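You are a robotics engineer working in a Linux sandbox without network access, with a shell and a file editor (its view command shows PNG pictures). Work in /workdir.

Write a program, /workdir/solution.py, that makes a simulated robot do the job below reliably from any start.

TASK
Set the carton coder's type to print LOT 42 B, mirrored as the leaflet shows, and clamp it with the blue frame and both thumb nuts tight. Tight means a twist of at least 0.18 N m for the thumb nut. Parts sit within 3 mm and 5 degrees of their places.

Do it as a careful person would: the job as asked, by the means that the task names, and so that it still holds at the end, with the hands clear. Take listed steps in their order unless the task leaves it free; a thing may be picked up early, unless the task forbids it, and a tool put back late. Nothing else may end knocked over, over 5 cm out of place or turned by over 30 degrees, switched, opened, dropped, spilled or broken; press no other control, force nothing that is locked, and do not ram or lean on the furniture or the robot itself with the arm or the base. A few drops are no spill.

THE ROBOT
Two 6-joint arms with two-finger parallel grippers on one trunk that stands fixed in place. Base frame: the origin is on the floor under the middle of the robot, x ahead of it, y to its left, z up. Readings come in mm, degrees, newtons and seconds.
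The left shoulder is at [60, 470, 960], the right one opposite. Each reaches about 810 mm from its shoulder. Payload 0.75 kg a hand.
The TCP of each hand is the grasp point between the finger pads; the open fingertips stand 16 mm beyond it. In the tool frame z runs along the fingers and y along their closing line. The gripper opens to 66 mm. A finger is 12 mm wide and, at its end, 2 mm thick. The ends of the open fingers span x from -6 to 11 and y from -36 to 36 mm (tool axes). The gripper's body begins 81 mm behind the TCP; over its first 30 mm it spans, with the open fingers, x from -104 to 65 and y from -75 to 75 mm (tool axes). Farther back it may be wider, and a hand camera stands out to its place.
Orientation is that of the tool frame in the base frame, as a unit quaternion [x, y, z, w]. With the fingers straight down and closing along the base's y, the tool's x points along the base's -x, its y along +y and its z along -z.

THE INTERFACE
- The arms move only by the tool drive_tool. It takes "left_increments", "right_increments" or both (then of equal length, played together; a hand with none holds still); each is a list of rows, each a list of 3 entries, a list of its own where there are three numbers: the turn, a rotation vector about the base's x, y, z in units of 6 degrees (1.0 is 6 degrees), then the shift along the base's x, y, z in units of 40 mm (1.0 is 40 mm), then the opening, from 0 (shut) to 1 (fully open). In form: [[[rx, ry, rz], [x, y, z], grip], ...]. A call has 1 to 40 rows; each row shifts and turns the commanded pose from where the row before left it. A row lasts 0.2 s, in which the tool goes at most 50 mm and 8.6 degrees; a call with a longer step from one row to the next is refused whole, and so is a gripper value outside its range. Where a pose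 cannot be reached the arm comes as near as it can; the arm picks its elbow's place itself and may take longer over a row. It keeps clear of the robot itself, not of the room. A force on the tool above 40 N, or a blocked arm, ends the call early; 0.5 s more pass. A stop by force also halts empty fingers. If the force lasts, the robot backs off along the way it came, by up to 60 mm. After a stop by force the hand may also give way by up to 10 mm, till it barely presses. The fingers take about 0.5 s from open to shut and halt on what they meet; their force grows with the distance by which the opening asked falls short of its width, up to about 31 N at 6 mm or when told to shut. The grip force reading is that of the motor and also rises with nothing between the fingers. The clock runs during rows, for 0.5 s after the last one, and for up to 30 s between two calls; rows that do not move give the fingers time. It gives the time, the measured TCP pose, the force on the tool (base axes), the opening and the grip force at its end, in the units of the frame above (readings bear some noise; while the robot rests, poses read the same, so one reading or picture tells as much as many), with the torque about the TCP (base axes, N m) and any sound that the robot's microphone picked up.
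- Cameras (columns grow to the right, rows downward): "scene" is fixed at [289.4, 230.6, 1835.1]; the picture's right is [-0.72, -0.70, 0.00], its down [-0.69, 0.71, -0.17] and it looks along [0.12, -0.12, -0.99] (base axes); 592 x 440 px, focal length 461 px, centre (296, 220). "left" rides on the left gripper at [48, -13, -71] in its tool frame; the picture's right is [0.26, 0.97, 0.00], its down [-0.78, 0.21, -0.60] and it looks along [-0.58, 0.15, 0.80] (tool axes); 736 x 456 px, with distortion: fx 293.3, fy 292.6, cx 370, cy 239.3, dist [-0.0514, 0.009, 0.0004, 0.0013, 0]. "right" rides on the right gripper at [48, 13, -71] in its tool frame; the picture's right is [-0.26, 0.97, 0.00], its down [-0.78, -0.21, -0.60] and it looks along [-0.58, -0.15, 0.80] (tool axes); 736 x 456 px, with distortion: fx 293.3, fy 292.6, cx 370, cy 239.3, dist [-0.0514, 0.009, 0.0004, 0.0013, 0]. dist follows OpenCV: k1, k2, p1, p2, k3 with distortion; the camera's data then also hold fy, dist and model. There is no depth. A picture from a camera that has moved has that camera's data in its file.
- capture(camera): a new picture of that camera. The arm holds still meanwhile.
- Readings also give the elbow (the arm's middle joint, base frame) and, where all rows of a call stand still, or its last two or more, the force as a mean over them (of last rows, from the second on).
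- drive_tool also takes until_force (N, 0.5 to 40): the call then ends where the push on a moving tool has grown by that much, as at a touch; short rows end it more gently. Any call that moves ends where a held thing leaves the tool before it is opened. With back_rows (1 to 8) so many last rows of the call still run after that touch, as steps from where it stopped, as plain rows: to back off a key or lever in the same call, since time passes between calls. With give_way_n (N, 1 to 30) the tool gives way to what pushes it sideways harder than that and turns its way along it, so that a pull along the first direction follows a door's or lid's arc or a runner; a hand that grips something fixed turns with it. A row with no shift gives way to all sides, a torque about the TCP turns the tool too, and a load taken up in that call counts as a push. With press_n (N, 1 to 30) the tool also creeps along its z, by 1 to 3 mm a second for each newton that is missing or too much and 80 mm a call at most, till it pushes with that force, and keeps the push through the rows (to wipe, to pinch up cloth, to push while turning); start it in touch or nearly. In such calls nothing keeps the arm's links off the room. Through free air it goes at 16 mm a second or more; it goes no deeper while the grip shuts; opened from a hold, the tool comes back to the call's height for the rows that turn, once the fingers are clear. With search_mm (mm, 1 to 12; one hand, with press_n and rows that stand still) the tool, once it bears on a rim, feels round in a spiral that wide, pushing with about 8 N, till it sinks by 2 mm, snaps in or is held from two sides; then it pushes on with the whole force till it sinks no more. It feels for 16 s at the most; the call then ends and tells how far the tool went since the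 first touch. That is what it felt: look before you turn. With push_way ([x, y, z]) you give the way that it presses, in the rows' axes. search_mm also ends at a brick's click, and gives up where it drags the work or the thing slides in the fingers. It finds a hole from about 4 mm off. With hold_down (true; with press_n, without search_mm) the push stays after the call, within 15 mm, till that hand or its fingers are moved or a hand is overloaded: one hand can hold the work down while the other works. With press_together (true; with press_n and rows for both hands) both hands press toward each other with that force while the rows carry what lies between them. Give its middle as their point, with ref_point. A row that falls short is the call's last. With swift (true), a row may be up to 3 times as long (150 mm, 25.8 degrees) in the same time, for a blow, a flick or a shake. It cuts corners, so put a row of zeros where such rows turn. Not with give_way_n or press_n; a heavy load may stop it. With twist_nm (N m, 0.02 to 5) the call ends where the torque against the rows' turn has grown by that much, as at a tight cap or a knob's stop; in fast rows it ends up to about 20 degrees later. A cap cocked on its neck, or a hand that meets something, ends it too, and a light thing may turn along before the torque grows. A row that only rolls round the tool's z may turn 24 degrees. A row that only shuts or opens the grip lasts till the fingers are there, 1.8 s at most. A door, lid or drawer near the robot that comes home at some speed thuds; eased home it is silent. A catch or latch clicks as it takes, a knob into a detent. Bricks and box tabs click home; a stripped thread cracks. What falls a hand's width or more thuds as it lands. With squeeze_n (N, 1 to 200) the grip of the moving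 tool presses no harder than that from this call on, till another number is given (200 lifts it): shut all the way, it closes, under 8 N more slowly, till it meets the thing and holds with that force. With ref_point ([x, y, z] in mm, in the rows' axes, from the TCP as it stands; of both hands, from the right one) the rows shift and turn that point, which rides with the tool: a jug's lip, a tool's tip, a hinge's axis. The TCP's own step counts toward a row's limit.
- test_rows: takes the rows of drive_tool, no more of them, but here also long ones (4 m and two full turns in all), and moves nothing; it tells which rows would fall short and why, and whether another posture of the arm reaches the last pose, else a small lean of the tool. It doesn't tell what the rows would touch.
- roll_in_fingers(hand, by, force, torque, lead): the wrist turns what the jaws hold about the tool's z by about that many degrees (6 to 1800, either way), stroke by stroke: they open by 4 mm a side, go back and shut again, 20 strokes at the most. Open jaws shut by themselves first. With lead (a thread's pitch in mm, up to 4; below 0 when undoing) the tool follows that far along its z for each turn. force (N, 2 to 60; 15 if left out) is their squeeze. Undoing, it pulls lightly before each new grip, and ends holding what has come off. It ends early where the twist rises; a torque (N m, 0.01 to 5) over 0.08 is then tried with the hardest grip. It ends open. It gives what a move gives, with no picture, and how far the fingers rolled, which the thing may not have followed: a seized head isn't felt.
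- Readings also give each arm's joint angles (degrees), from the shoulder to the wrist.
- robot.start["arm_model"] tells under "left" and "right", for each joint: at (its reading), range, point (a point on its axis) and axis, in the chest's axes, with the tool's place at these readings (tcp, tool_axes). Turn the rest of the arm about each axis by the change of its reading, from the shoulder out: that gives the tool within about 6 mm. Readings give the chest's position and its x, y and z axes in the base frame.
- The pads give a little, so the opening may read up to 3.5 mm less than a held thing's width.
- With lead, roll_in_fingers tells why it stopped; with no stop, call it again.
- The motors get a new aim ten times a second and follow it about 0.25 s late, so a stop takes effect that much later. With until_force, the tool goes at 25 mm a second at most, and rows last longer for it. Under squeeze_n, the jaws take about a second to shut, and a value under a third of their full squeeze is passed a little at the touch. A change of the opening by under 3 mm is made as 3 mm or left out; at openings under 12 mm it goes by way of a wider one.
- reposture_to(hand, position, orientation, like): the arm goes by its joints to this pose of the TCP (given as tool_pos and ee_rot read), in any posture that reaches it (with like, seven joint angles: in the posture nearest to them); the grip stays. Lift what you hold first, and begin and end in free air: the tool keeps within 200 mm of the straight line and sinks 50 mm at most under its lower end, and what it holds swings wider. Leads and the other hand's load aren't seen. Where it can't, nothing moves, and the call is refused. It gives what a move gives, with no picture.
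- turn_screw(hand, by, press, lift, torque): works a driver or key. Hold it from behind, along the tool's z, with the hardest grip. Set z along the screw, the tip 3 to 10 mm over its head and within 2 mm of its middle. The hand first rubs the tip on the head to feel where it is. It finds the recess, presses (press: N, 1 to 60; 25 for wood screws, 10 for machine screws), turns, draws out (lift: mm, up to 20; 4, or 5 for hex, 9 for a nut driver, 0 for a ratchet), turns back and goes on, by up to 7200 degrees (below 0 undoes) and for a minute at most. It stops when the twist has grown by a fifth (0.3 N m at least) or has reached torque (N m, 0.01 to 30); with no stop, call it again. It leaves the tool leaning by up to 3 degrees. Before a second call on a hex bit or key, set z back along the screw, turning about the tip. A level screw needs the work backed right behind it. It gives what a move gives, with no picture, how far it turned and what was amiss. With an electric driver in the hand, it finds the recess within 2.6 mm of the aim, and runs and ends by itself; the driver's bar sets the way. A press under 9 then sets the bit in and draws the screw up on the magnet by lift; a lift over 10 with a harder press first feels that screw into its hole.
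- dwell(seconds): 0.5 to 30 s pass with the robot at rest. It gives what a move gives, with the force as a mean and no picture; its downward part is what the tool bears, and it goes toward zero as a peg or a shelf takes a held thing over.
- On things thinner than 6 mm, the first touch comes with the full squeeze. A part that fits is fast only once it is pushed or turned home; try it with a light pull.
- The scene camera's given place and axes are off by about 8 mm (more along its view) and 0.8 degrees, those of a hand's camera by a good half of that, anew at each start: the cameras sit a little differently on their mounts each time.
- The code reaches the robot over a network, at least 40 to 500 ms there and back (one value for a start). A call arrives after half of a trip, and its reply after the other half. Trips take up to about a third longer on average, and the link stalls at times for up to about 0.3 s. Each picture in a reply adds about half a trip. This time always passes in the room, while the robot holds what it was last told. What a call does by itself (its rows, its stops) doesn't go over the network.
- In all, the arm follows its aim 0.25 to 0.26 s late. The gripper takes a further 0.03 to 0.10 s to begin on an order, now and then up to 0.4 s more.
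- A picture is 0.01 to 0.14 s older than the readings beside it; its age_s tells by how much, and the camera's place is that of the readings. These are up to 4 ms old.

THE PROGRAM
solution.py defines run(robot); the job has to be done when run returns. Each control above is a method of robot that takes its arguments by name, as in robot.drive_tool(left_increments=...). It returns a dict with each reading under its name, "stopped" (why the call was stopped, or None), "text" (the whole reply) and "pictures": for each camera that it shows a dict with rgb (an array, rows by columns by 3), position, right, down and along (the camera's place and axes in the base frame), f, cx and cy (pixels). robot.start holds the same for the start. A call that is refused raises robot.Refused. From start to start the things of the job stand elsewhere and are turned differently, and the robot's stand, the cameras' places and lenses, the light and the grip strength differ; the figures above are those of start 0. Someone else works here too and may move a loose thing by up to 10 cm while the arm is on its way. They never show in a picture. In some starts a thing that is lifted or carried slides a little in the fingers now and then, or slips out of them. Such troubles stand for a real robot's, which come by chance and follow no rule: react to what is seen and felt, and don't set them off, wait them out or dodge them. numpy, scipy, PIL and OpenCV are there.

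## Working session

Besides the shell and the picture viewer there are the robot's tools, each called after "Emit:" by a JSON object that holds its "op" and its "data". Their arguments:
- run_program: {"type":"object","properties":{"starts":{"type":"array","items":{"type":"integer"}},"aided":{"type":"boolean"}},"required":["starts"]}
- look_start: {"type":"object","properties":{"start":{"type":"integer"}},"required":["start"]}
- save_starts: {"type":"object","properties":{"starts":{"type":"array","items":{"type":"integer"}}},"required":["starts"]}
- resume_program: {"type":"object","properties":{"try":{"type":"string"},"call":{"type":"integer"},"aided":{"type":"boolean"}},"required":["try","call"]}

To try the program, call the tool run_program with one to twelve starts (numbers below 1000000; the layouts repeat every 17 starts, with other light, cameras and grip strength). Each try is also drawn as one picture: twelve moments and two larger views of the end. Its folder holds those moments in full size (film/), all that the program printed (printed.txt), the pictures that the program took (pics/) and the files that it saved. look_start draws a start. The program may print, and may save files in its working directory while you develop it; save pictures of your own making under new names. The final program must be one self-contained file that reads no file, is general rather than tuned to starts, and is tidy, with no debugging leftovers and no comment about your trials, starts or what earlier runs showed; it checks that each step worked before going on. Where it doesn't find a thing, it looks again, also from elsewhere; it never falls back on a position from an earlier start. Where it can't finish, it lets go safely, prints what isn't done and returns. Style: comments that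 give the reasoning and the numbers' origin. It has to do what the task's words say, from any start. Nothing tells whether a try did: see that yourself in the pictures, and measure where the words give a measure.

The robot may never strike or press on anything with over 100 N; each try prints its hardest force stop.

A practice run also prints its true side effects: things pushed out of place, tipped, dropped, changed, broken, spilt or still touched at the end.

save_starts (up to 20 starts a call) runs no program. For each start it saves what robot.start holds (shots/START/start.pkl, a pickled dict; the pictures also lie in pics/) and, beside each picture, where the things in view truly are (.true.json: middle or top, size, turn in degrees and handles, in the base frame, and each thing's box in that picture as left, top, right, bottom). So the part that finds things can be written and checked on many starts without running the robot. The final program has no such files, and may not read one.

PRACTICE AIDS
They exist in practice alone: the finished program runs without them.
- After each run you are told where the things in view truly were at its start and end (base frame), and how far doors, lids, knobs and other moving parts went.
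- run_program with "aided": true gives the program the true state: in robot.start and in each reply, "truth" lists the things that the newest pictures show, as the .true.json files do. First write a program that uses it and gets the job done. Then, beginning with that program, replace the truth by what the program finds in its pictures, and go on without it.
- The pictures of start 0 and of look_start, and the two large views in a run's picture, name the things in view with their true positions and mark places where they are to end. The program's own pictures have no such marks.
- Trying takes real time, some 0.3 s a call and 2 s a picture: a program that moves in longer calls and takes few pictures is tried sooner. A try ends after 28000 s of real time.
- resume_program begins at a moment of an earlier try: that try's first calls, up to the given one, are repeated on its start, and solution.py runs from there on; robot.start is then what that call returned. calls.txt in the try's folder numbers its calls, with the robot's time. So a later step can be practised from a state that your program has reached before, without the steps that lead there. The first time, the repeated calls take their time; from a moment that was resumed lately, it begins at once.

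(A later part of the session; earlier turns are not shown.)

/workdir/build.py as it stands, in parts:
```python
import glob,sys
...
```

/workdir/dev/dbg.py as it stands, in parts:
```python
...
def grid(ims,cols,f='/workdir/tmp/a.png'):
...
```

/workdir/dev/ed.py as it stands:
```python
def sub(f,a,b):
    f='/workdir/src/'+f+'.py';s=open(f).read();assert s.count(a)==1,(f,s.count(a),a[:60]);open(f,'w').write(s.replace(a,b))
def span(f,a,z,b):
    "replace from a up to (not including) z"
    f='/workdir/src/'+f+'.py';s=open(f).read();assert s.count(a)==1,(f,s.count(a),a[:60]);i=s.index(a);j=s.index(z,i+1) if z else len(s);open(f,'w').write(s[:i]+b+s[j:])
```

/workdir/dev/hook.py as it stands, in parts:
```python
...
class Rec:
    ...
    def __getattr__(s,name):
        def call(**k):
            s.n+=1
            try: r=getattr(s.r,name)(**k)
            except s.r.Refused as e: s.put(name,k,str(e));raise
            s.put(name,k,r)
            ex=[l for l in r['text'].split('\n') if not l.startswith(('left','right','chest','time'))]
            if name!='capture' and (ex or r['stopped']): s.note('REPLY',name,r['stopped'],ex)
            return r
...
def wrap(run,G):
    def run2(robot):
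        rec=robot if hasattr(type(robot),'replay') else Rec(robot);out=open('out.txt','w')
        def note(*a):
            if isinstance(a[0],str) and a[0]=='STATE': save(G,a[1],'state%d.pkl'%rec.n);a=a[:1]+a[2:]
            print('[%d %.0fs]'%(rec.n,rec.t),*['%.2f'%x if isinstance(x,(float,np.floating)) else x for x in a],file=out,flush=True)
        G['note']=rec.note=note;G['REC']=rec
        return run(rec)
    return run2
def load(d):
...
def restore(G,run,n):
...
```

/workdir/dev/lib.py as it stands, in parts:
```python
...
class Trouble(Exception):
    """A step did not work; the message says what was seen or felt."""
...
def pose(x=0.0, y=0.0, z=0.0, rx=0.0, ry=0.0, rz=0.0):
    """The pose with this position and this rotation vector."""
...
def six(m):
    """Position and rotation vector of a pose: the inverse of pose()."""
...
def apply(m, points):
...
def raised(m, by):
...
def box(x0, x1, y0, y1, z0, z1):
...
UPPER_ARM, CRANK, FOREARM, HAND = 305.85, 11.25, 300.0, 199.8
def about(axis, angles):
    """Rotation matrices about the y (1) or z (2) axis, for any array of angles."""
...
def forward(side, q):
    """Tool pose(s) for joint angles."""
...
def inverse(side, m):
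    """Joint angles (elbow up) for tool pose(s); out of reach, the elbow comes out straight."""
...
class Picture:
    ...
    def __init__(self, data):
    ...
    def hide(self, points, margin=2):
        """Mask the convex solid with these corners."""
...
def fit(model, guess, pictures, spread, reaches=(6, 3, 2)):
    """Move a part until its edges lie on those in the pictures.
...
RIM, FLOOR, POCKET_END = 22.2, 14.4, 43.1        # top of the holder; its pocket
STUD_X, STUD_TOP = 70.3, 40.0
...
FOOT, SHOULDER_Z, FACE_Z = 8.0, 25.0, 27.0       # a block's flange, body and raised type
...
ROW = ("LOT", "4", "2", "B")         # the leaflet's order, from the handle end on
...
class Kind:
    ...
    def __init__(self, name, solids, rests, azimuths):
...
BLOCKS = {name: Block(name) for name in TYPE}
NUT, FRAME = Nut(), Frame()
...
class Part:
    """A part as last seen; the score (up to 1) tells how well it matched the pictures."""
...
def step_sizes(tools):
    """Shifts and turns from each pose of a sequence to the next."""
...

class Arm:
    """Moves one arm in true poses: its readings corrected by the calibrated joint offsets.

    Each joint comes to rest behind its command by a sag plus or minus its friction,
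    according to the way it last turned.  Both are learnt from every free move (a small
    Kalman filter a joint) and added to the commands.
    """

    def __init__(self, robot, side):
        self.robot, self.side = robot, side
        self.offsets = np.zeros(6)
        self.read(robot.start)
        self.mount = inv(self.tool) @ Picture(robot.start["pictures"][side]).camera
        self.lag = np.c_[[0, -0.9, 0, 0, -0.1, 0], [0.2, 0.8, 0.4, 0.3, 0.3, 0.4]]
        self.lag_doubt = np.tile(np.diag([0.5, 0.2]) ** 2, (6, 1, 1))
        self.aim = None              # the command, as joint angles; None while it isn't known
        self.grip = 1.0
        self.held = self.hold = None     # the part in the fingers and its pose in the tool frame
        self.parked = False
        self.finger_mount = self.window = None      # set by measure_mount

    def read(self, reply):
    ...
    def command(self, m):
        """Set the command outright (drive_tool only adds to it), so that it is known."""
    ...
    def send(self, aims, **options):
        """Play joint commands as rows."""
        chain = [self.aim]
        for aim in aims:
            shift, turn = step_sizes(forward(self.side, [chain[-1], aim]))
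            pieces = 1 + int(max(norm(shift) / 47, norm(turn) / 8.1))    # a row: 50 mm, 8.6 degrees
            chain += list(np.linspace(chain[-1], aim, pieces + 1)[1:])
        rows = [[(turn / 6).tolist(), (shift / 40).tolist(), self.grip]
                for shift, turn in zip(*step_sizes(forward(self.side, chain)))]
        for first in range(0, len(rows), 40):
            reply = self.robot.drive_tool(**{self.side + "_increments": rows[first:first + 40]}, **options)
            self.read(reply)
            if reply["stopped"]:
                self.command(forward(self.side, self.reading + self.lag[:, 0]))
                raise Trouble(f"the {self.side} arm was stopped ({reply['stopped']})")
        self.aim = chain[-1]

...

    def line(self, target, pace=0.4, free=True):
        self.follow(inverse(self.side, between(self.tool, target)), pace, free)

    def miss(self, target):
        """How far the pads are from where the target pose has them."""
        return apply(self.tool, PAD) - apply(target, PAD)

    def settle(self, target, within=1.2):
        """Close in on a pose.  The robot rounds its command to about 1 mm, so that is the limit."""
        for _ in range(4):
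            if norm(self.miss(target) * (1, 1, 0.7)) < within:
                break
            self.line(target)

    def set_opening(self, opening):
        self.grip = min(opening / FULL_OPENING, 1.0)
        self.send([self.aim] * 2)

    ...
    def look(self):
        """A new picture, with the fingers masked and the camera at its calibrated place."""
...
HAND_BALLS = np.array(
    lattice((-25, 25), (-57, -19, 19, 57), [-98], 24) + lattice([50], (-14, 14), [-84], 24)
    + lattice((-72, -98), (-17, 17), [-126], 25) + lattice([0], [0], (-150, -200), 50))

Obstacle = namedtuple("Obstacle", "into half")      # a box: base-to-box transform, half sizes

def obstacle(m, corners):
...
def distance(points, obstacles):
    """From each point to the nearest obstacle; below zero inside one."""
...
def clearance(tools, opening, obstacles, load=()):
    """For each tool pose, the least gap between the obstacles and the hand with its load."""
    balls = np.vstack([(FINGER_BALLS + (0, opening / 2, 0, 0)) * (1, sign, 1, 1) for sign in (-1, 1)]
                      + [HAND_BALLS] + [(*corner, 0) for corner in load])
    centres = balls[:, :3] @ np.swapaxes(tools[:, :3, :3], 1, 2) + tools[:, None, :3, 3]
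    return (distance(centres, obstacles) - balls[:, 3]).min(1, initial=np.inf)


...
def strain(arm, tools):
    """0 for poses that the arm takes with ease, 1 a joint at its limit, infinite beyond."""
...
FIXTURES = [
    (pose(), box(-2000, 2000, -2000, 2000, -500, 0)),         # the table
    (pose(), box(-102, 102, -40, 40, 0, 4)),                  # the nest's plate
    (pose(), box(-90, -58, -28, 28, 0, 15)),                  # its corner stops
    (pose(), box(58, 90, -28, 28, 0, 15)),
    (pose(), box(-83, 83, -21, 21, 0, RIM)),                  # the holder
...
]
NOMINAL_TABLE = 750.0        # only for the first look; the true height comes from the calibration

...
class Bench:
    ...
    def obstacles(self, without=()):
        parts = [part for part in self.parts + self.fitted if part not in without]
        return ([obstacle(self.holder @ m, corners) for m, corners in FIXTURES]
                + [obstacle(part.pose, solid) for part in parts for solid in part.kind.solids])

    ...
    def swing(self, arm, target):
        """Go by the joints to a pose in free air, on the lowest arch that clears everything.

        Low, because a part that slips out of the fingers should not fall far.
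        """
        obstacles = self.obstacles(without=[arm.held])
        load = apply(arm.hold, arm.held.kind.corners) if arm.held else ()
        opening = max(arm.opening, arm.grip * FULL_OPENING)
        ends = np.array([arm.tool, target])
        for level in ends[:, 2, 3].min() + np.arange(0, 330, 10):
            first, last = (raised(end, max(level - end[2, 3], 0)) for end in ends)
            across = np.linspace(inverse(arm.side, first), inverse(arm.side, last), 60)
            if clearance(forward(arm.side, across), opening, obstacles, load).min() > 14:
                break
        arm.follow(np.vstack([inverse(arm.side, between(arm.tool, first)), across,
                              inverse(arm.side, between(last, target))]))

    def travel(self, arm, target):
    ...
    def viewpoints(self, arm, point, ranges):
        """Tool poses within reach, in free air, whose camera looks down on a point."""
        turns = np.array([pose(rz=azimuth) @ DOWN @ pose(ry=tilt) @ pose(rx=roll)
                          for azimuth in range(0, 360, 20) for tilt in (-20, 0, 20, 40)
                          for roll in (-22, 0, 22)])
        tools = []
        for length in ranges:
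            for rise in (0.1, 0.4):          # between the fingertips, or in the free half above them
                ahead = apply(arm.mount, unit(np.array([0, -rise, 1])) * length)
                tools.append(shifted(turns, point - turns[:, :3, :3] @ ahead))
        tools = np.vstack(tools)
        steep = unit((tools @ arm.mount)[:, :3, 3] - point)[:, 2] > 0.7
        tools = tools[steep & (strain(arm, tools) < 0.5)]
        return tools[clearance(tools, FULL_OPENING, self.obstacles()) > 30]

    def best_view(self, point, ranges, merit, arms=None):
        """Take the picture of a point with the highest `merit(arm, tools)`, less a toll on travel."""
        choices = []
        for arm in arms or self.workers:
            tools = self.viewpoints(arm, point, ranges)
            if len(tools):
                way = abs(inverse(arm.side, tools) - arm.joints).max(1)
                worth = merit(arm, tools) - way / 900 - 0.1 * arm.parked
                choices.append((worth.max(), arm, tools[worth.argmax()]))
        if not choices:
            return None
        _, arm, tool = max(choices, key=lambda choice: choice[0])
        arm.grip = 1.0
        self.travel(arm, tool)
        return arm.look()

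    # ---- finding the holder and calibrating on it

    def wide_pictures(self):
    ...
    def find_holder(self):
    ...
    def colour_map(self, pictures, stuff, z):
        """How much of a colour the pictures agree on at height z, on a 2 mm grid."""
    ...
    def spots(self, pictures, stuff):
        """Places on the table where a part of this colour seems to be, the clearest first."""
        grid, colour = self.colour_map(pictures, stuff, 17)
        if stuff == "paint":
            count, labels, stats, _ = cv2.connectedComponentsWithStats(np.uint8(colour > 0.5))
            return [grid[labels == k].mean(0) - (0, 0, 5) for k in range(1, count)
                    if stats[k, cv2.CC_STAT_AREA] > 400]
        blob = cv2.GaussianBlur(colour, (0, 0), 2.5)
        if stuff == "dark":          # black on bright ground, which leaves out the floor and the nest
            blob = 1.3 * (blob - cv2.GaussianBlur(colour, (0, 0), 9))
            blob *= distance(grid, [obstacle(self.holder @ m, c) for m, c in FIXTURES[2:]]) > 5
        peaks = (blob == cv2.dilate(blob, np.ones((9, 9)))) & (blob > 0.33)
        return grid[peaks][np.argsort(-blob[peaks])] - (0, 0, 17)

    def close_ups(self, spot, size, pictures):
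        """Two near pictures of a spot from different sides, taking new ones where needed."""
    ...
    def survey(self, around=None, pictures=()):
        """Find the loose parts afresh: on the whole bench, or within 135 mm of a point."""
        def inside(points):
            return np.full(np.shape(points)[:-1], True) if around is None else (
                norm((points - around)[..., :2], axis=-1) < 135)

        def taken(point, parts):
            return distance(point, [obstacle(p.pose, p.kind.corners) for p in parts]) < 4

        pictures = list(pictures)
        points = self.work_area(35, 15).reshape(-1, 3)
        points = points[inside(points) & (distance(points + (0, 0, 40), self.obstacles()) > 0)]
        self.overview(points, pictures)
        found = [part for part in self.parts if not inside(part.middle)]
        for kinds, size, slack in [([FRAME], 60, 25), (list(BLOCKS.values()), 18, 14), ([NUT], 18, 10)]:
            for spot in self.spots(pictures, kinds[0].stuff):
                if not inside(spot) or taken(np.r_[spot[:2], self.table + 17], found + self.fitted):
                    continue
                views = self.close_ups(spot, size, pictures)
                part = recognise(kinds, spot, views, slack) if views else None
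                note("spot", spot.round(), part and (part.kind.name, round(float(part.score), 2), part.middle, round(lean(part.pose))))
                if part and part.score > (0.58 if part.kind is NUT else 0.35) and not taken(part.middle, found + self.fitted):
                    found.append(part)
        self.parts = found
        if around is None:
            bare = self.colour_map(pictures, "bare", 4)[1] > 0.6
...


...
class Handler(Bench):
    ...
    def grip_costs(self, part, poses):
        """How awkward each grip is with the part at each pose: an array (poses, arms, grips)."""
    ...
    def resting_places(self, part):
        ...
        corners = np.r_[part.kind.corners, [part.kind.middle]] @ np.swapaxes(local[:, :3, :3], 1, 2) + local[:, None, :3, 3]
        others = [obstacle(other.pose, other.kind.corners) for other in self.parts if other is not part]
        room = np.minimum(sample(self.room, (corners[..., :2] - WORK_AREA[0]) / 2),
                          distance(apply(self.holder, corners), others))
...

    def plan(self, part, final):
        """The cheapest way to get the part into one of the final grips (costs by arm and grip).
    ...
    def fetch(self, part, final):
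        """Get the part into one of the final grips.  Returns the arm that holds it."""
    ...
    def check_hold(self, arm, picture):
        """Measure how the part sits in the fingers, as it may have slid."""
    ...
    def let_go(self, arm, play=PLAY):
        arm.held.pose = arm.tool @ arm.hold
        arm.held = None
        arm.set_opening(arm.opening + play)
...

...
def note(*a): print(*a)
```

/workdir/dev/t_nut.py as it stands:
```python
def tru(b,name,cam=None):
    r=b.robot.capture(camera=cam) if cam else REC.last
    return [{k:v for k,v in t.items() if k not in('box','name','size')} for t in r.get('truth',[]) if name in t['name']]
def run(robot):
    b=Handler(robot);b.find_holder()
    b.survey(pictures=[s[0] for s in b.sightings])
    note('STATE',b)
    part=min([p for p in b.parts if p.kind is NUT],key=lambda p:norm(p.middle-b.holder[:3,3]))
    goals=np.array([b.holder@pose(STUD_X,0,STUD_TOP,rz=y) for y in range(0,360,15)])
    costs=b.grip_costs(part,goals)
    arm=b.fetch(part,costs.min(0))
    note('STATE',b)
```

```bash
cd /workdir && cat > tmp/e2.py <<'EOF'
import sys;sys.path.insert(0,'dev')
from ed import *
span('d_arm','class Arm:','    def __init__(self, robot, side)','''def lag_terms(q, ways):
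    """The factors of each joint's sag and friction: 1, load, way of turning, way times load.

    The load is the torque of the arm's weight, about 1 with the links held out level.
    """
    forearm = about(1, q[1] + q[2])
    hand = forearm @ about(2, q[3]) @ about(1, q[4])
    moment = np.cross(hand[:, 2], (0, 0, -1))
    elbow = forearm[0, 2] + 0.25 * hand[0, 2]
    shoulder = 0.6 * np.sin(np.radians(q[1] + CRANK)) + 0.5 * elbow
    load = np.array([0, shoulder, elbow, moment @ forearm[:, 2], moment @ hand[:, 1], 0])
    return np.array([np.ones(6), load, ways, ways * abs(load)])


# Degrees of lag for each of these factors and each joint, as measured on this type of arm.
TYPICAL_LAG = np.array([(0, 0.05, 0, 0, 0, 0), (0, -1.42, -0.5, -0.5, -0.48, 0),
                        (0.34, 0.1, 0.35, 0.1, 0.08, 0.28), (0, 0.68, 0.07, 0, 0, 0)])


class Arm:
    """Moves one arm in true poses: its readings corrected by the calibrated joint offsets.

    Each joint comes to rest behind its command by a sag plus or minus its friction,
    according to the way it last turned.  Both are learnt from every free move (with a
    Kalman filter) and added to the commands.
    """

''')
span('d_arm','        self.lag = np.c_','        self.aim = None','''        self.lag = TYPICAL_LAG.copy()
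        self.lag_doubt = np.diag(np.repeat([0.1, 0.15, 0.06, 0.07], 6) ** 2)
''')
span('d_arm','''            if reply["stopped"]:''','''    def line(''','''            if reply["stopped"] or "out of reach" in reply["text"]:
                self.hold_here()
                raise Trouble(f"the {self.side} arm did not get there: {reply['stopped'] or 'out of reach'}")
        self.aim = chain[-1]

    def lag_at(self, q, ways):
        return (self.lag * lag_terms(q, ways + np.zeros(6))).sum(0)

    def hold_here(self):
        """After the robot has changed the command by itself, make it the present pose."""
        self.command(forward(self.side, self.reading + self.lag_at(self.joints, 0)))

    def aims_along(self, path, pace, ways):
        """Joint commands for a dense path of true joint angles, and the ways the joints end on."""
        shifts, turns = step_sizes(forward(self.side, path))
        rows = np.r_[0, np.cumsum(np.maximum(norm(shifts, axis=1) / 42, norm(turns, axis=1) / 7.6))] / pace
        # Easing out makes the joints stop alike each time, which the learnt lag relies on.
        steps = [0.4] + [1] * int(np.ceil(rows[-1] - 1.3)) + [0.6, 0.24, 0.06, 0]
        aims, before = [], path[0]
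        for mark in np.cumsum(steps) / sum(steps) * rows[-1]:
            q = np.array([np.interp(mark, rows, column) for column in path.T])
            ways = np.clip(ways + (q - before) / 0.1, -1, 1)
            aims.append(q - self.offsets + self.lag_at(q, ways))
            before = q
        return aims, ways

    @property
    def ways(self):
        """Where each joint stands within its friction, from -1 to 1."""
        sag, full = self.lag_at(self.joints, 0), self.lag_at(self.joints, 1)
        return np.clip((self.aim - self.reading - sag) / np.maximum(full - sag, 0.05), -1, 1)

    def follow(self, path, pace=1.0, free=True):
        """Go along a path of true joint angles; `free` if it ends touching nothing."""
        self.parked = False
        aims, ways = self.aims_along(path, pace, self.ways)
        self.send(aims)
        if free and norm(self.miss(forward(self.side, path[-1]))) < 7:
            self.learn_lag(path[-1], ways)
        elif free:
            note("far off", self.miss(forward(self.side, path[-1])))
            self.hold_here()

    def learn_lag(self, q, ways):
        jacobian = np.hstack(step_sizes(forward(self.side, q + 0.01 * np.tri(7, 6, -1)))).T / 0.01
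        h = jacobian @ np.hstack([np.diag(term) for term in lag_terms(q, ways)])
        noise = np.diag([0.6] * 3 + [0.2] * 3) ** 2        # the robot's rounding of its command
        self.lag_doubt[:6, :6] += 0.03 ** 2 * np.eye(6)
        gain = self.lag_doubt @ h.T @ inv(h @ self.lag_doubt @ h.T + noise)
        self.lag += (gain @ jacobian @ (q - self.joints)).reshape(4, 6)
        self.lag_doubt -= gain @ h @ self.lag_doubt

''')
sub('d_arm','''            self.line(target)

''','''            self.line(target)
        if norm(self.miss(target)) > within + 3:
            raise Trouble(f"the {self.side} hand is held up {norm(self.miss(target)):.0f} mm from its aim")

''')
sub('e_bench','''NOMINAL_TABLE =''','''TRUNK = obstacle(pose(), box(-300, 185, -700, 700, 0, 825))     # in the base frame
NOMINAL_TABLE =''')
sub('e_bench',''' for m, corners in FIXTURES]
''',''' for m, corners in FIXTURES] + [TRUNK]
''')
sub('e_bench','.min() > 14:','.min() > 20:')
sub('e_bench','self.obstacles()) > 30]','self.obstacles()) > 28]')
sub('d_arm','''+ [HAND_BALLS] +''','''+ [HAND_BALLS + (0, 0, 0, BERTH)] +''')
sub('d_arm','''Obstacle = namedtuple''','''BERTH = 8.0          # the body keeps this much farther off than the fingers: the type board's height

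Obstacle = namedtuple''')
span('e_bench','''            blob = 1.3 *''','''        peaks =''','''            wide = cv2.GaussianBlur(colour, (0, 0), 4, borderType=cv2.BORDER_REPLICATE)
            xx, yy, xy = (cv2.Sobel(wide, -1, *order) / 4 for order in ((2, 0), (0, 2), (1, 1)))
            blob = 45 * (-(xx + yy) / 2 - np.hypot((xx - yy) / 2, xy))      # 1 for a nut on its own
            blob *= distance(grid, [obstacle(self.holder @ m, c) for m, c in FIXTURES[2:]]) > 5
''')
sub('e_bench','# black on bright ground, which leaves out the floor and the nest','# only round spots, which leaves out the bench\'s edge and the nest')
sub('e_bench','''                views = self.close_ups(spot, size, pictures)
''','''                if kinds == [NUT] and sum(p.kind is NUT for p in found + self.fitted) == 2:
                    break
                views = self.close_ups(spot, size, pictures)
''')
sub('e_bench','''        self.travel(arm, tool)
        return arm.look()''','''        try:
            self.travel(arm, tool)
        except Trouble as trouble:       # a picture from wherever the hand got to is still of use
            print(trouble)
        return arm.look()''')
EOF
python3 tmp/e2.py && sed -i "s/not l.startswith(('left','right','chest','time'))/not l.startswith(('left_','right_','chest','time','left joints','right joints','stops so'))/" dev/hook.py && python3 build.py dev/t_nut.py && cat > tmp/s2.py <<'EOF'
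import sys;sys.path.insert(0,'/workdir/dev')
from dbg import *
import lib
lib.np=np
for r in ['017_start10','017_start23','017_start5']:
    b,P=pickle.load(open(f'/workdir/tmp/P{r}.pkl','rb'))
    for p in P:p.channels={}
    print(r,apply(inv(b.holder),b.spots(P,'dark'))[:,:2].round().tolist())
    g,c=b.colour_map(P,'bare',4);cv2.imwrite(f'/workdir/tmp/b{r}.png',np.uint8(np.hstack([c,c>.6,b.colour_map(P,'dark',17)[1]])[::-1]*255))
grid([cv2.imread(f'/workdir/tmp/b{r}.png') for r in ['017_start10','017_start23','017_start5']],1)
EOF
python3 tmp/s2.py
```

```text
017_start10 [[-405.0, -216.0], [-163.0, -52.0], [65.0, -184.0], [-143.0, 124.0], [-243.0, 110.0], [-265.0, 106.0]]
017_start23 [[-15.0, -72.0], [-121.0, 38.0], [-145.0, 120.0], [-243.0, 106.0], [-265.0, 102.0], [183.0, -70.0]]
017_start5 [[-359.0, -68.0], [-155.0, 48.0], [255.0, -122.0], [-243.0, 108.0], [-143.0, 120.0], [-265.0, 102.0]]
```

View /workdir/tmp/a.png

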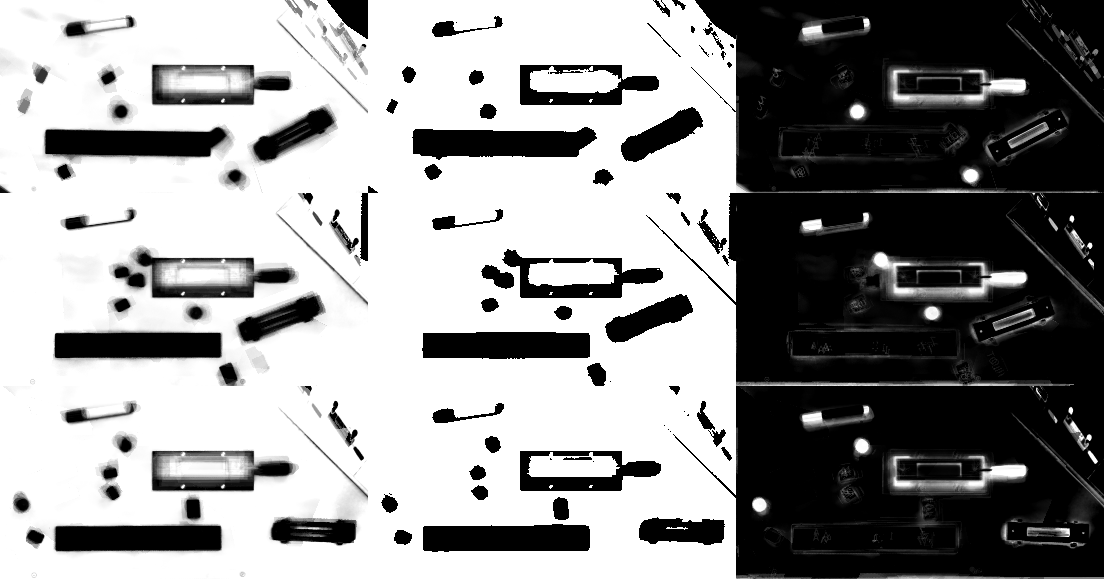

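```bash
cd /workdir && cat > tmp/e3.py <<'EOF'
import sys;sys.path.insert(0,'dev')
from ed import *
sub('e_bench','''        peaks = (blob == cv2.dilate(blob, np.ones((9, 9)))) & (blob > 0.33)
''','''        peaks = (blob == cv2.dilate(blob, np.ones((9, 9)))) & (blob > 0.33)
        peaks[[0, -1]] = peaks[:, [0, -1]] = False
''')
sub('f_hand','''        others = [obstacle(other.pose, other.kind.corners) for other in self.parts if other is not part]
''','''        others = self.obstacles(without=[part])[1:]          # all but the table
''')
sub('f_hand','''        arm.held.pose = arm.tool @ arm.hold
''','''        arm.relax()
        arm.held.pose = arm.tool @ arm.hold
''')
sub('d_arm','''    def miss(self''','''    def relax(self):
        """Stop pushing, so that the hand does not spring aside when the jaws open."""
        self.send([self.reading + self.lag_at(self.joints, 0)])

    def miss(self''')
EOF
python3 tmp/e3.py
cat > src/g_job.py <<'EOF'
# ---------------------------------------------------------------- the job

class Job(Handler):

    def wanted(self, kind):
        """The loose part of this kind, looking for it again if it is not known."""
        for _ in range(3):
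            known = [part for part in self.parts if part.kind is kind]
            if known:
                return max(known, key=lambda part: part.score)
            self.survey()
        raise Trouble(f"the {kind.name} is not to be seen")

    def sight_holder(self, arm, picture):
        """Where this picture has the holder: the calibration's last error drops out."""
        for part in self.fitted + [Part(arm.held.kind, arm.tool @ arm.hold, 1)] * bool(arm.held):
            for solid in part.kind.solids:
                picture.hide(apply(part.pose, solid), 4)
        found = fit(pocket_edges, self.holder, [picture], (2, 2, 1.5, 0.4, 0.4, 0.6), (8, 5, 3, 2))
        note("sight", found.share, found.count, six(inv(self.holder) @ found.pose))
        return found.pose if found.count > 15 else self.holder

    def hover(self, arm, place):
        """Bring the held part to a pose in the holder's frame and see how things really stand."""
        self.travel(arm, self.holder @ place @ inv(arm.hold))
        picture = arm.look()
        self.check_hold(arm, picture)
        return self.sight_holder(arm, picture)

    def seat(self, arm, goal, depth, twist):
        """Lower the held part by `depth` to its goal; if it lands on a rim, stir it till it drops."""
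        def height():
            note("seat", six(inv(goal) @ arm.tool @ arm.hold), arm.opening)
            return (arm.tool @ arm.hold)[2, 3] - goal[2, 3]

        arm.line(raised(goal, depth + 4) @ inv(arm.hold), 0.3, free=False)
        height()
        arm.line(raised(goal, depth - 8) @ inv(arm.hold), 0.1, free=False)
        for radius in (2.5, 4, 5.5):
            level = height()
            if level < depth - 3.5:
                break
            t = np.linspace(0, 1, 60)
            size = np.minimum(1, 6 * np.minimum(t, 1 - t))
            poses = [goal @ pose(r * np.cos(a), r * np.sin(a), level - 6, rz=twist * r * np.sin(2.5 * a))
                     for r, a in zip(radius * size, 4 * np.pi * t)]
            arm.follow(inverse(arm.side, np.array(poses) @ inv(arm.hold)), 0.06, free=False)
        if height() > depth - 3.5:
            return False
        arm.line(raised(goal, -6) @ inv(arm.hold), 0.15, free=False)
        return height() < 2.5

    def set_block(self, name):
        part = self.wanted(BLOCKS[name])
        x = POCKET_END - sum(BLOCKS[n].length for n in ROW[:ROW.index(name)]) - part.kind.length / 2
        final = self.grip_costs(part, self.holder @ pose(x, 0, FLOOR)[None])[0]
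        final[:, part.kind.widths != 18] = np.inf
        arm = self.fetch(part, final)
        note("STATE", self, name)
        for _ in range(4):
            holder = self.hover(arm, pose(x - 4, 0, FLOOR + FACE_Z + 6))
            arm.line(holder @ pose(x - 4, 0, RIM + 6) @ inv(arm.hold), 0.3)
            if self.seat(arm, holder @ pose(x + (0.5 if name == ROW[-1] else -4), 0, FLOOR), RIM - FLOOR, 0.4):
                break
        else:
            raise Trouble(f"the {name} does not go into the pocket")
        arm.line(holder @ pose(x + 4, 0, FLOOR) @ inv(arm.hold), 0.1, free=False)
        note("pushed", six(inv(holder @ pose(x, 0, FLOOR)) @ arm.tool @ arm.hold))
        self.let_go(arm)
        self.parts.remove(part)
        self.fitted.append(part)
        part.pose = self.holder @ pose(x, 0, FLOOR)
        arm.set_opening(66)
        arm.look()

    def set_frame(self):
        part = self.wanted(FRAME)
        goals = np.array([pose(0, 0, FLOOR + FOOT, rz=yaw) for yaw in (0, 180)])
        costs = self.grip_costs(part, self.holder @ raised(goals, 4))
        arm = self.fetch(part, costs.min(0))
        note("STATE", self, "frame")
        goal = goals[strain(arm, self.holder @ goals @ inv(arm.hold)).argmin()]
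        for _ in range(4):
            holder = self.hover(arm, raised(goal, 30))
            if self.seat(arm, holder @ goal, STUD_TOP - FLOOR - FOOT, 0.4):
                break
        self.let_go(arm)
        self.parts.remove(part)
        self.fitted.append(part)
        part.pose = self.holder @ goal
        arm.look()


def run(robot):
    job = Job(robot)
    job.find_holder()
    job.survey(pictures=[sighting[0] for sighting in job.sightings])
    for name in ROW:
        note("STATE", job)
        job.set_block(name)
    note("STATE", job)
    job.set_frame()
    note("STATE", job)
EOF
python3 - <<'EOF'
s=open('/workdir/dev/hook.py').read()
s=s.replace("        return run(rec)\n","""        try: return run(rec)
        except Exception:
            import traceback;note('CRASH',traceback.format_exc()[-700:])
            if rec is robot: raise
""")
open('/workdir/dev/hook.py','w').write(s)
EOF
python3 build.py dev && cat > tmp/p0.py <<'EOF'
import sys,time;sys.path.insert(0,'/workdir/dev')
from dbg import *
import lib,hook
for run in ['019_start3','019_start0']:
    b=hook.restore(vars(lib),run,97);b.__class__=Job
    for name in ROW:
        t=time.time();part=b.wanted(BLOCKS[name]);final=b.grip_costs(part,b.holder@pose(0,0,FLOOR)[None])[0];final[:,part.kind.widths!=18]=np.inf
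        a,g,s=b.plan(part,final);print(None if s is None else apply(inv(b.holder),s[:3,3]),time.time()-t)
    part=b.wanted(FRAME);goals = np.array([pose(0, 0, FLOOR + FOOT+4, rz=yaw) for yaw in (0, 180)]);b.plan(part,b.grip_costs(part,b.holder@goals).min(0))
EOF
python3 tmp/p0.py
```

```text
plan LOT left 1 15.0 0.07600666069537479 2.4872649294073272 0.0
[-139.51  -50.     29.28] 0.3588681221008301
plan 4 left 1 15.0 0.20621380165628667 2.0743801652892557 0.0
[-130.49 -185.     29.28] 0.6494817733764648
plan 2 left 0 22.5 0.21416331327477794 2.1673553719008263 0.0
[-135.   -179.73   28.36] 0.6049811840057373
plan B left 0 0.0 5.040077771012565e-05 2.0 0.0
[-135.  -188.    30.5] 0.5234177112579346
plan frame right 0 0.0 0.0008038004527244632 0.0008436120586960672 0.0008436120586960672
plan LOT left 0 -22.5 0.16130645027188806 2.963713329879903 0.49883729682205286
[  90.24 -139.86   30.66] 0.2605297565460205
plan 4 right 0 0.0 0.0018179607161830798 2.796357957979077 0.49883729682205286
[  45.  -188.    30.5] 0.5898807048797607
plan 2 left 0 37.5 0.45513608217758006 0.7612832820592701 0.49883729682205286
None 0.007732391357421875
plan B right 2 30.0 0.27999385072537797 0.49883729682205286 0.49883729682205286
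None 0.0068895816802978516
plan frame right 0 30.0 0.2995113850457459 0.3227133406885971 0.3227133406885971
```

Emit:
{"op": "run_program", "data": {"starts": [3,0], "aided": true}}

```text
start 3: the program ran to its end; ended at 402 s after 191 calls; force stops 0; side effects: none; picture: runs/020_start3/film.png
truly, at the start (base frame, mm): letter b type block middle [458.0, 53.0, 764.0], turned 38.0 degrees; figure two type block middle [547.0, 26.0, 764.0], turned -71.0 degrees; figure four type block middle [563.0, 80.0, 764.0], turned -143.0 degrees; word lot type block middle [434.0, 210.0, 764.0], turned 150.0 degrees; clamp frame middle [318.0, -279.0, 765.0], turned -91.0 degrees; thumb nut middle [465.0, 105.0, 762.0], turned 141.0 degrees; thumb nut middle [406.0, -188.0, 762.0], turned -30.0 degrees; leaflet middle [487.0, -500.0, 883.0], turned -143.0 degrees; rear open box tuck flap middle [684.0, -295.0, 922.0], turned to 62.0 degrees (shut 10.0, open 80.0); rear open box lid middle [703.0, -295.0, 866.0], turned to 115.0 degrees (shut 0.0, open 115.0); frame rest middle [318.0, -279.0, 756.0], turned -91.0 degrees; type holder middle [482.0, -179.0, 772.0], turned -98.0 degrees; figure seven type block middle [358.0, -92.0, 772.0], turned -98.0 degrees; rear open box left dust flap middle [777.0, -371.0, 828.0], turned to 112.0 degrees (shut 0.0, open 150.0); rear open box right dust flap middle [776.0, -218.0, 828.0], turned to 112.0 degrees (shut 0.0, open 150.0); empty sweet box middle [780.0, -295.0, 783.0], turned 90.0 degrees
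truly, at the end (base frame, mm): letter b type block middle [501.0, 23.0, 759.0], turned -178.0 degrees; figure two type block middle [490.0, -118.0, 778.0], turned -97.0 degrees; figure four type block middle [489.0, -133.0, 778.0], turned -97.0 degrees; word lot type block middle [486.0, -159.0, 778.0], turned -97.0 degrees; clamp frame middle [318.0, -279.0, 765.0], turned -91.0 degrees; thumb nut middle [465.0, 105.0, 762.0], turned 141.0 degrees; thumb nut middle [406.0, -188.0, 762.0], turned -30.0 degrees; figure one type block middle [370.0, -2.0, 772.0], turned -98.0 degrees; type board middle [372.0, 13.0, 754.0], turned -98.0 degrees; letter a type block middle [386.0, 112.0, 772.0], turned -98.0 degrees; figure seven type block middle [358.0, -92.0, 772.0], turned -98.0 degrees; type holder middle [483.0, -179.0, 772.0], turned -97.0 degrees; marker pen middle [631.0, 51.0, 759.0], turned 0.0 degrees; marker cap middle [630.0, 103.0, 758.0], turned 0.0 degrees; leaflet middle [487.0, -500.0, 883.0], turned -143.0 degrees; frame rest middle [318.0, -279.0, 756.0], turned -91.0 degrees
truly, parts that move: rear open box tuck flap turns from 10 (shut) to 80 (open) degrees: 62 at the start, 62 to 62 on the way, 62 at the end; rear open box lid turns from 0 (shut) to 115 (open) degrees: 115 at the start, 115 to 115 on the way, 115 at the end; rear open box left dust flap turns from 0 (shut) to 150 (open) degrees: 112 at the start, 112 to 112 on the way, 112 at the end; rear open box right dust flap turns from 0 (shut) to 150 (open) degrees: 112 at the start, 112 to 112 on the way, 112 at the end

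start 0: the program ran to its end; ended at 195 s after 90 calls; force stops 0; side effects: none; picture: runs/020_start0/film.png
truly, at the start (base frame, mm): letter b type block middle [330.0, -87.0, 764.0], turned -45.0 degrees; figure two type block middle [431.0, 362.0, 764.0], turned 47.0 degrees; figure four type block middle [455.0, -36.0, 764.0], turned 132.0 degrees; word lot type block middle [528.0, 248.0, 764.0], turned -160.0 degrees; clamp frame middle [395.0, -209.0, 765.0], turned -85.0 degrees; thumb nut middle [454.0, 243.0, 762.0], turned 73.0 degrees; thumb nut middle [526.0, 341.0, 762.0], turned -128.0 degrees; figure one type block middle [392.0, 124.0, 772.0], turned -91.0 degrees; letter a type block middle [395.0, 239.0, 772.0], turned -91.0 degrees; type board middle [392.0, 139.0, 754.0], turned -91.0 degrees; figure seven type block middle [390.0, 33.0, 772.0], turned -91.0 degrees; frame rest middle [395.0, -209.0, 756.0], turned -85.0 degrees; type holder middle [523.0, -39.0, 772.0], turned -91.0 degrees; leaflet middle [564.0, -358.0, 883.0], turned -136.0 degrees; marker pen middle [645.0, 205.0, 759.0], turned 7.0 degrees; marker cap middle [638.0, 257.0, 758.0], turned 7.0 degrees
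truly, at the end (base frame, mm): letter b type block middle [397.0, -100.0, 764.0], turned -55.0 degrees; figure two type block middle [431.0, 362.0, 764.0], turned 47.0 degrees; figure four type block middle [455.0, -36.0, 764.0], turned 132.0 degrees; word lot type block middle [352.0, -37.0, 764.0], turned -147.0 degrees; clamp frame middle [395.0, -209.0, 765.0], turned -85.0 degrees; thumb nut middle [454.0, 243.0, 762.0], turned 73.0 degrees; thumb nut middle [526.0, 341.0, 762.0], turned -128.0 degrees; frame rest middle [395.0, -209.0, 756.0], turned -85.0 degrees; figure seven type block middle [390.0, 33.0, 772.0], turned -91.0 degrees; type holder middle [523.0, -39.0, 772.0], turned -91.0 degrees; figure one type block middle [392.0, 124.0, 772.0], turned -91.0 degrees; type board middle [393.0, 139.0, 754.0], turned -91.0 degrees; leaflet middle [564.0, -358.0, 883.0], turned -136.0 degrees; letter a type block middle [395.0, 239.0, 772.0], turned -91.0 degrees; rear open box tuck flap middle [736.0, -132.0, 922.0], turned to 62.0 degrees (shut 10.0, open 80.0); rear open box lid middle [756.0, -130.0, 865.0], turned to 115.0 degrees (shut 0.0, open 115.0)
truly, parts that move: rear open box tuck flap turns from 10 (shut) to 80 (open) degrees: 62 at the start, 62 to 62 on the way, 62 at the end; rear open box lid turns from 0 (shut) to 115 (open) degrees: 115 at the start, 115 to 115 on the way, 115 at the end; rear open box right dust flap turns from 0 (shut) to 150 (open) degrees: 112 at the start, 112 to 112 on the way, 112 at the end
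```

```bash
cd /workdir && cat > o <<'EOF'
#!/bin/bash
# o RUN [grep -v pattern] [tail]
d=$(ls -d /workdir/runs/*$1 | tail -1); echo "== $d"
grep -Ev "\] (holder|${2:-zzzz})" $d/out.txt | sed -E 's/array\(//g; s/ +/ /g; s/\[ /[/g' | cut -c1-170 | tail -${3:-200}
EOF
chmod +x o; ./o _start3 spot; ./o _start0 spot
```

```text
== /workdir/runs/020_start3
[79 184s] STATE
[79 184s] plan LOT left 1 15.00 0.08 2.48 0.00
[81 192s] measure LOT 0.92 195 0.77 [0.47 -0.94 -0.83 -1.09 -1.14 0.43]
[84 197s] at grip [1.26 -0.22 0.63]
[85 199s] shut [1.27 -0.76 0.57] 35.40 36.40
[87 201s] hold LOT 0.83 138 [0.81 0.07 -0.71 0.18 -0.98 -0.37] 35.40
[89 206s] put down [2.32 -1.27 0.41]
[92 209s] plan LOT right 2 22.50 0.17 0.23 0.00
[95 220s] measure LOT 0.96 175 0.67 [-0.38 -0.24 -0.32 -0.08 0.17 -0.33]
[97 224s] at grip [-1.83 -1.77 -3.43]
[100 228s] shut [0.17 -1.71 -1.13] 17.40 18.00
[102 230s] hold LOT 0.82 127 [-1.07 0.04 0.43 -0.32 -1.27 0.44] 17.40
[102 230s] STATE LOT
[105 240s] hold LOT 0.85 145 [-0.07 0.13 0.98 -0.27 4.47 -0.3 ] 17.40
[105 240s] sight 0.98 132 [-0.05 0.44 0.12 0.06 0.02 -0.16]
[107 243s] seat [-0.73 -0.06 12.84 0.43 0.18 0.35] 17.40
[108 245s] seat [-0.95 0.69 0.42 0.38 0.09 0.32] 17.40
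[108 245s] seat [-0.95 0.69 0.42 0.38 0.09 0.32] 17.40
[109 247s] seat [-1.44 0.85 -0.46 0.12 0.44 -0.08] 17.40
[110 248s] pushed [0.18 0.8 -0.26 0.5 0.42 0.1 ]
[115 254s] STATE
[115 254s] plan 4 left 1 15.00 0.14 2.07 0.00
[118 264s] measure 4 0.90 124 0.81 [1.6 -0.84 -1.12 -0.58 -2.31 1.12]
[120 268s] at grip [0.66 1.15 0.17]
[121 269s] shut [0.27 1.25 -0.26] 15.00 16.00
[123 271s] hold 4 0.91 78 [0.62 0.3 -2.27 -0.26 -0.79 -0.15] 15.00
[125 281s] put down [0.78 -0.85 3.16]
[128 285s] plan 4 right 0 0.00 0.00 0.00 0.00
[131 295s] measure 4 0.90 112 0.76 [-0.51 2.22 -0.27 -0.2 0.31 0.13]
[133 299s] at grip [0.26 0.42 0.84]
[134 300s] shut [-0.17 -0.45 0.22] 17.00 18.00
[136 302s] hold 4 0.72 63 [-2.59 -0. 4.17 -0.36 2.96 -0.04] 17.00
[136 302s] STATE 4
[138 306s] hold 4 0.69 59 [0.16 -0.03 -0.23 -0.05 -0.24 0.42] 17.00
[138 306s] sight 0.96 100 [0.72 0.25 -0.01 -0.56 0.22 -0.04]
[140 310s] seat [-0.83 -2.16 9.6 -0.3 -0.04 0.2 ] 17.00
[141 312s] seat [1.27 -0.53 -1.49 -0.37 -0.26 -0.11] 17.00
[141 312s] seat [1.27 -0.53 -1.49 -0.37 -0.26 -0.11] 17.00
[142 314s] seat [0.34 -0.02 -4.08 -0.22 -0.12 -0.12] 17.00
[143 315s] pushed [-2.09 -0.99 1.04 0.18 0.35 0.31]
[148 321s] STATE
[148 321s] plan 2 left 2 -30.00 0.29 2.30 0.00
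[151 330s] measure 2 0.87 109 0.85 [0.86 0.02 -0.48 0.2 -0.43 0.6 ]
[153 334s] at grip [-0.26 0.49 -0.31]
[154 335s] shut [1.26 -0.1 0.1 ] 17.00 18.00
[156 337s] hold 2 0.70 69 [0.53 -0.01 1.8 -0.62 -1.69 0.06] 17.00
[158 343s] put down [0.73 -1.79 0.9 ]
[161 347s] plan 2 right 0 0.00 0.00 0.00 0.00
[164 357s] measure 2 0.92 103 0.75 [-1.07 0.79 -0.64 0.08 0.42 0.42]
[166 361s] at grip [0.47 -0.52 -0.61]
[167 362s] shut [0.59 -0.29 -0.61] 17.00 18.00
[169 364s] hold 2 0.74 62 [-0.4 0.14 0.59 0.31 0.23 0.31] 17.00
[169 364s] STATE 2
[171 368s] hold 2 0.78 67 [0.19 -0.02 1.92 0.13 0.98 0.41] 17.00
[171 368s] sight 0.97 86 [0.39 0.08 -0.14 0.02 -0.01 0.11]
[173 372s] seat [0.43 -1.03 11.88 -0.42 -0.08 0.11] 17.00
[174 373s] seat [0.03 -0.44 -0.02 -0.35 -0.02 -0.02] 17.00
[174 373s] seat [0.03 -0.44 -0.02 -0.35 -0.02 -0.02] 17.00
[175 375s] seat [-0.92 0.66 -0.42 -0.01 0.2 -0.1 ] 17.00
[176 377s] pushed [-0.5 -0.65 1.39 0.36 0.43 0.3 ]
[181 383s] STATE
[181 383s] plan B left 0 0.00 0.01 2.00 0.00
[184 393s] measure B 0.89 124 0.73 [-1.15 -1.22 0.1 -0.89 0.26 -0.07]
[186 396s] at grip [-0.95 -0.16 -0.19]
[187 397s] shut [-1.38 0.12 -0.18] 17.10 18.00
[189 399s] hold B 0.77 74 [0.45 0.02 -1.05 -0.43 -0.29 -0.1 ] 17.10
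[190 402s] REPLY drive_tool stopped in row 4 (left hand): the held thing left the tool; the commanded pose is now the measured one ['stopped in row 4 (left hand): the hel
[191 402s] CRASH on.py", line 975, in swing
 arm.follow(np.vstack([inverse(arm.side, between(arm.tool, first)), across,
 ~~~~~~~~~~^^^^^^^^^^^^^^^^^^^^^^^^^^^^^^^^^^^^^^^^^^^^^^^^^^^^^^^^^^^^^^^^
 inverse(arm.side, between(last, target))]))
 ^^^^^^^^^^^^^^^^^^^^^^^^^^^^^^^^^^^^^^^^^^^
 File "solution.py", line 719, in follow
 self.send(aims)
 ~~~~~~~~~^^^^^^
 File "solution.py", line 685, in send
 raise Trouble(f"the {self.side} arm did not get there: {reply['stopped'] or 'out of reach'}")
<run_path>.Trouble: the left arm did not get there: stopped in row 4 (left hand): the held thing left the tool; the commanded pose is now the measured one

== /workdir/runs/020_start0
[75 161s] STATE
[75 161s] plan LOT left 1 22.50 0.15 2.62 0.28
[77 166s] measure LOT 0.94 220 0.73 [0.34 0.22 -1.58 1.34 -0.31 -0.14]
[79 170s] at grip [-1.07 0.75 -0.32]
[80 171s] shut [-1.53 0.75 -0.35] 35.50 36.40
[82 173s] hold LOT 0.86 140 [0.15 0.17 -0.56 -0.27 0.39 -0.06] 35.50
[84 179s] put down [3.07 -10.39 24.95]
[87 184s] plan LOT right 2 22.50 0.17 0.28 0.28
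[90 195s] measure LOT 0.12 29 0.07 [0.87 1.95 -0.36 -0.21 -0.63 -2.01]
[90 195s] CRASH Traceback (most recent call last):
 File "/workdir/dev/hook.py", line 30, in run2
 try: return run(rec)
 ~~~^^^^^
 File "solution.py", line 1478, in run
 job.set_block(name)
 ~~~~~~~~~~~~~^^^^^^
 File "solution.py", line 1436, in set_block
 arm = self.fetch(part, final)
 File "solution.py", line 1303, in fetch
 self.pick(arm, part, grip)
 ~~~~~~~~~^^^^^^^^^^^^^^^^^
 File "solution.py", line 1326, in pick
 self.measure(part, arm.look())
 ~~~~~~~~~~~~^^^^^^^^^^^^^^^^^^
 File "solution.py", line 1319, in measure
 raise Trouble(f"the {part.kind.name} is not where it was")
<run_path>.Trouble: the LOT is not where it was
```

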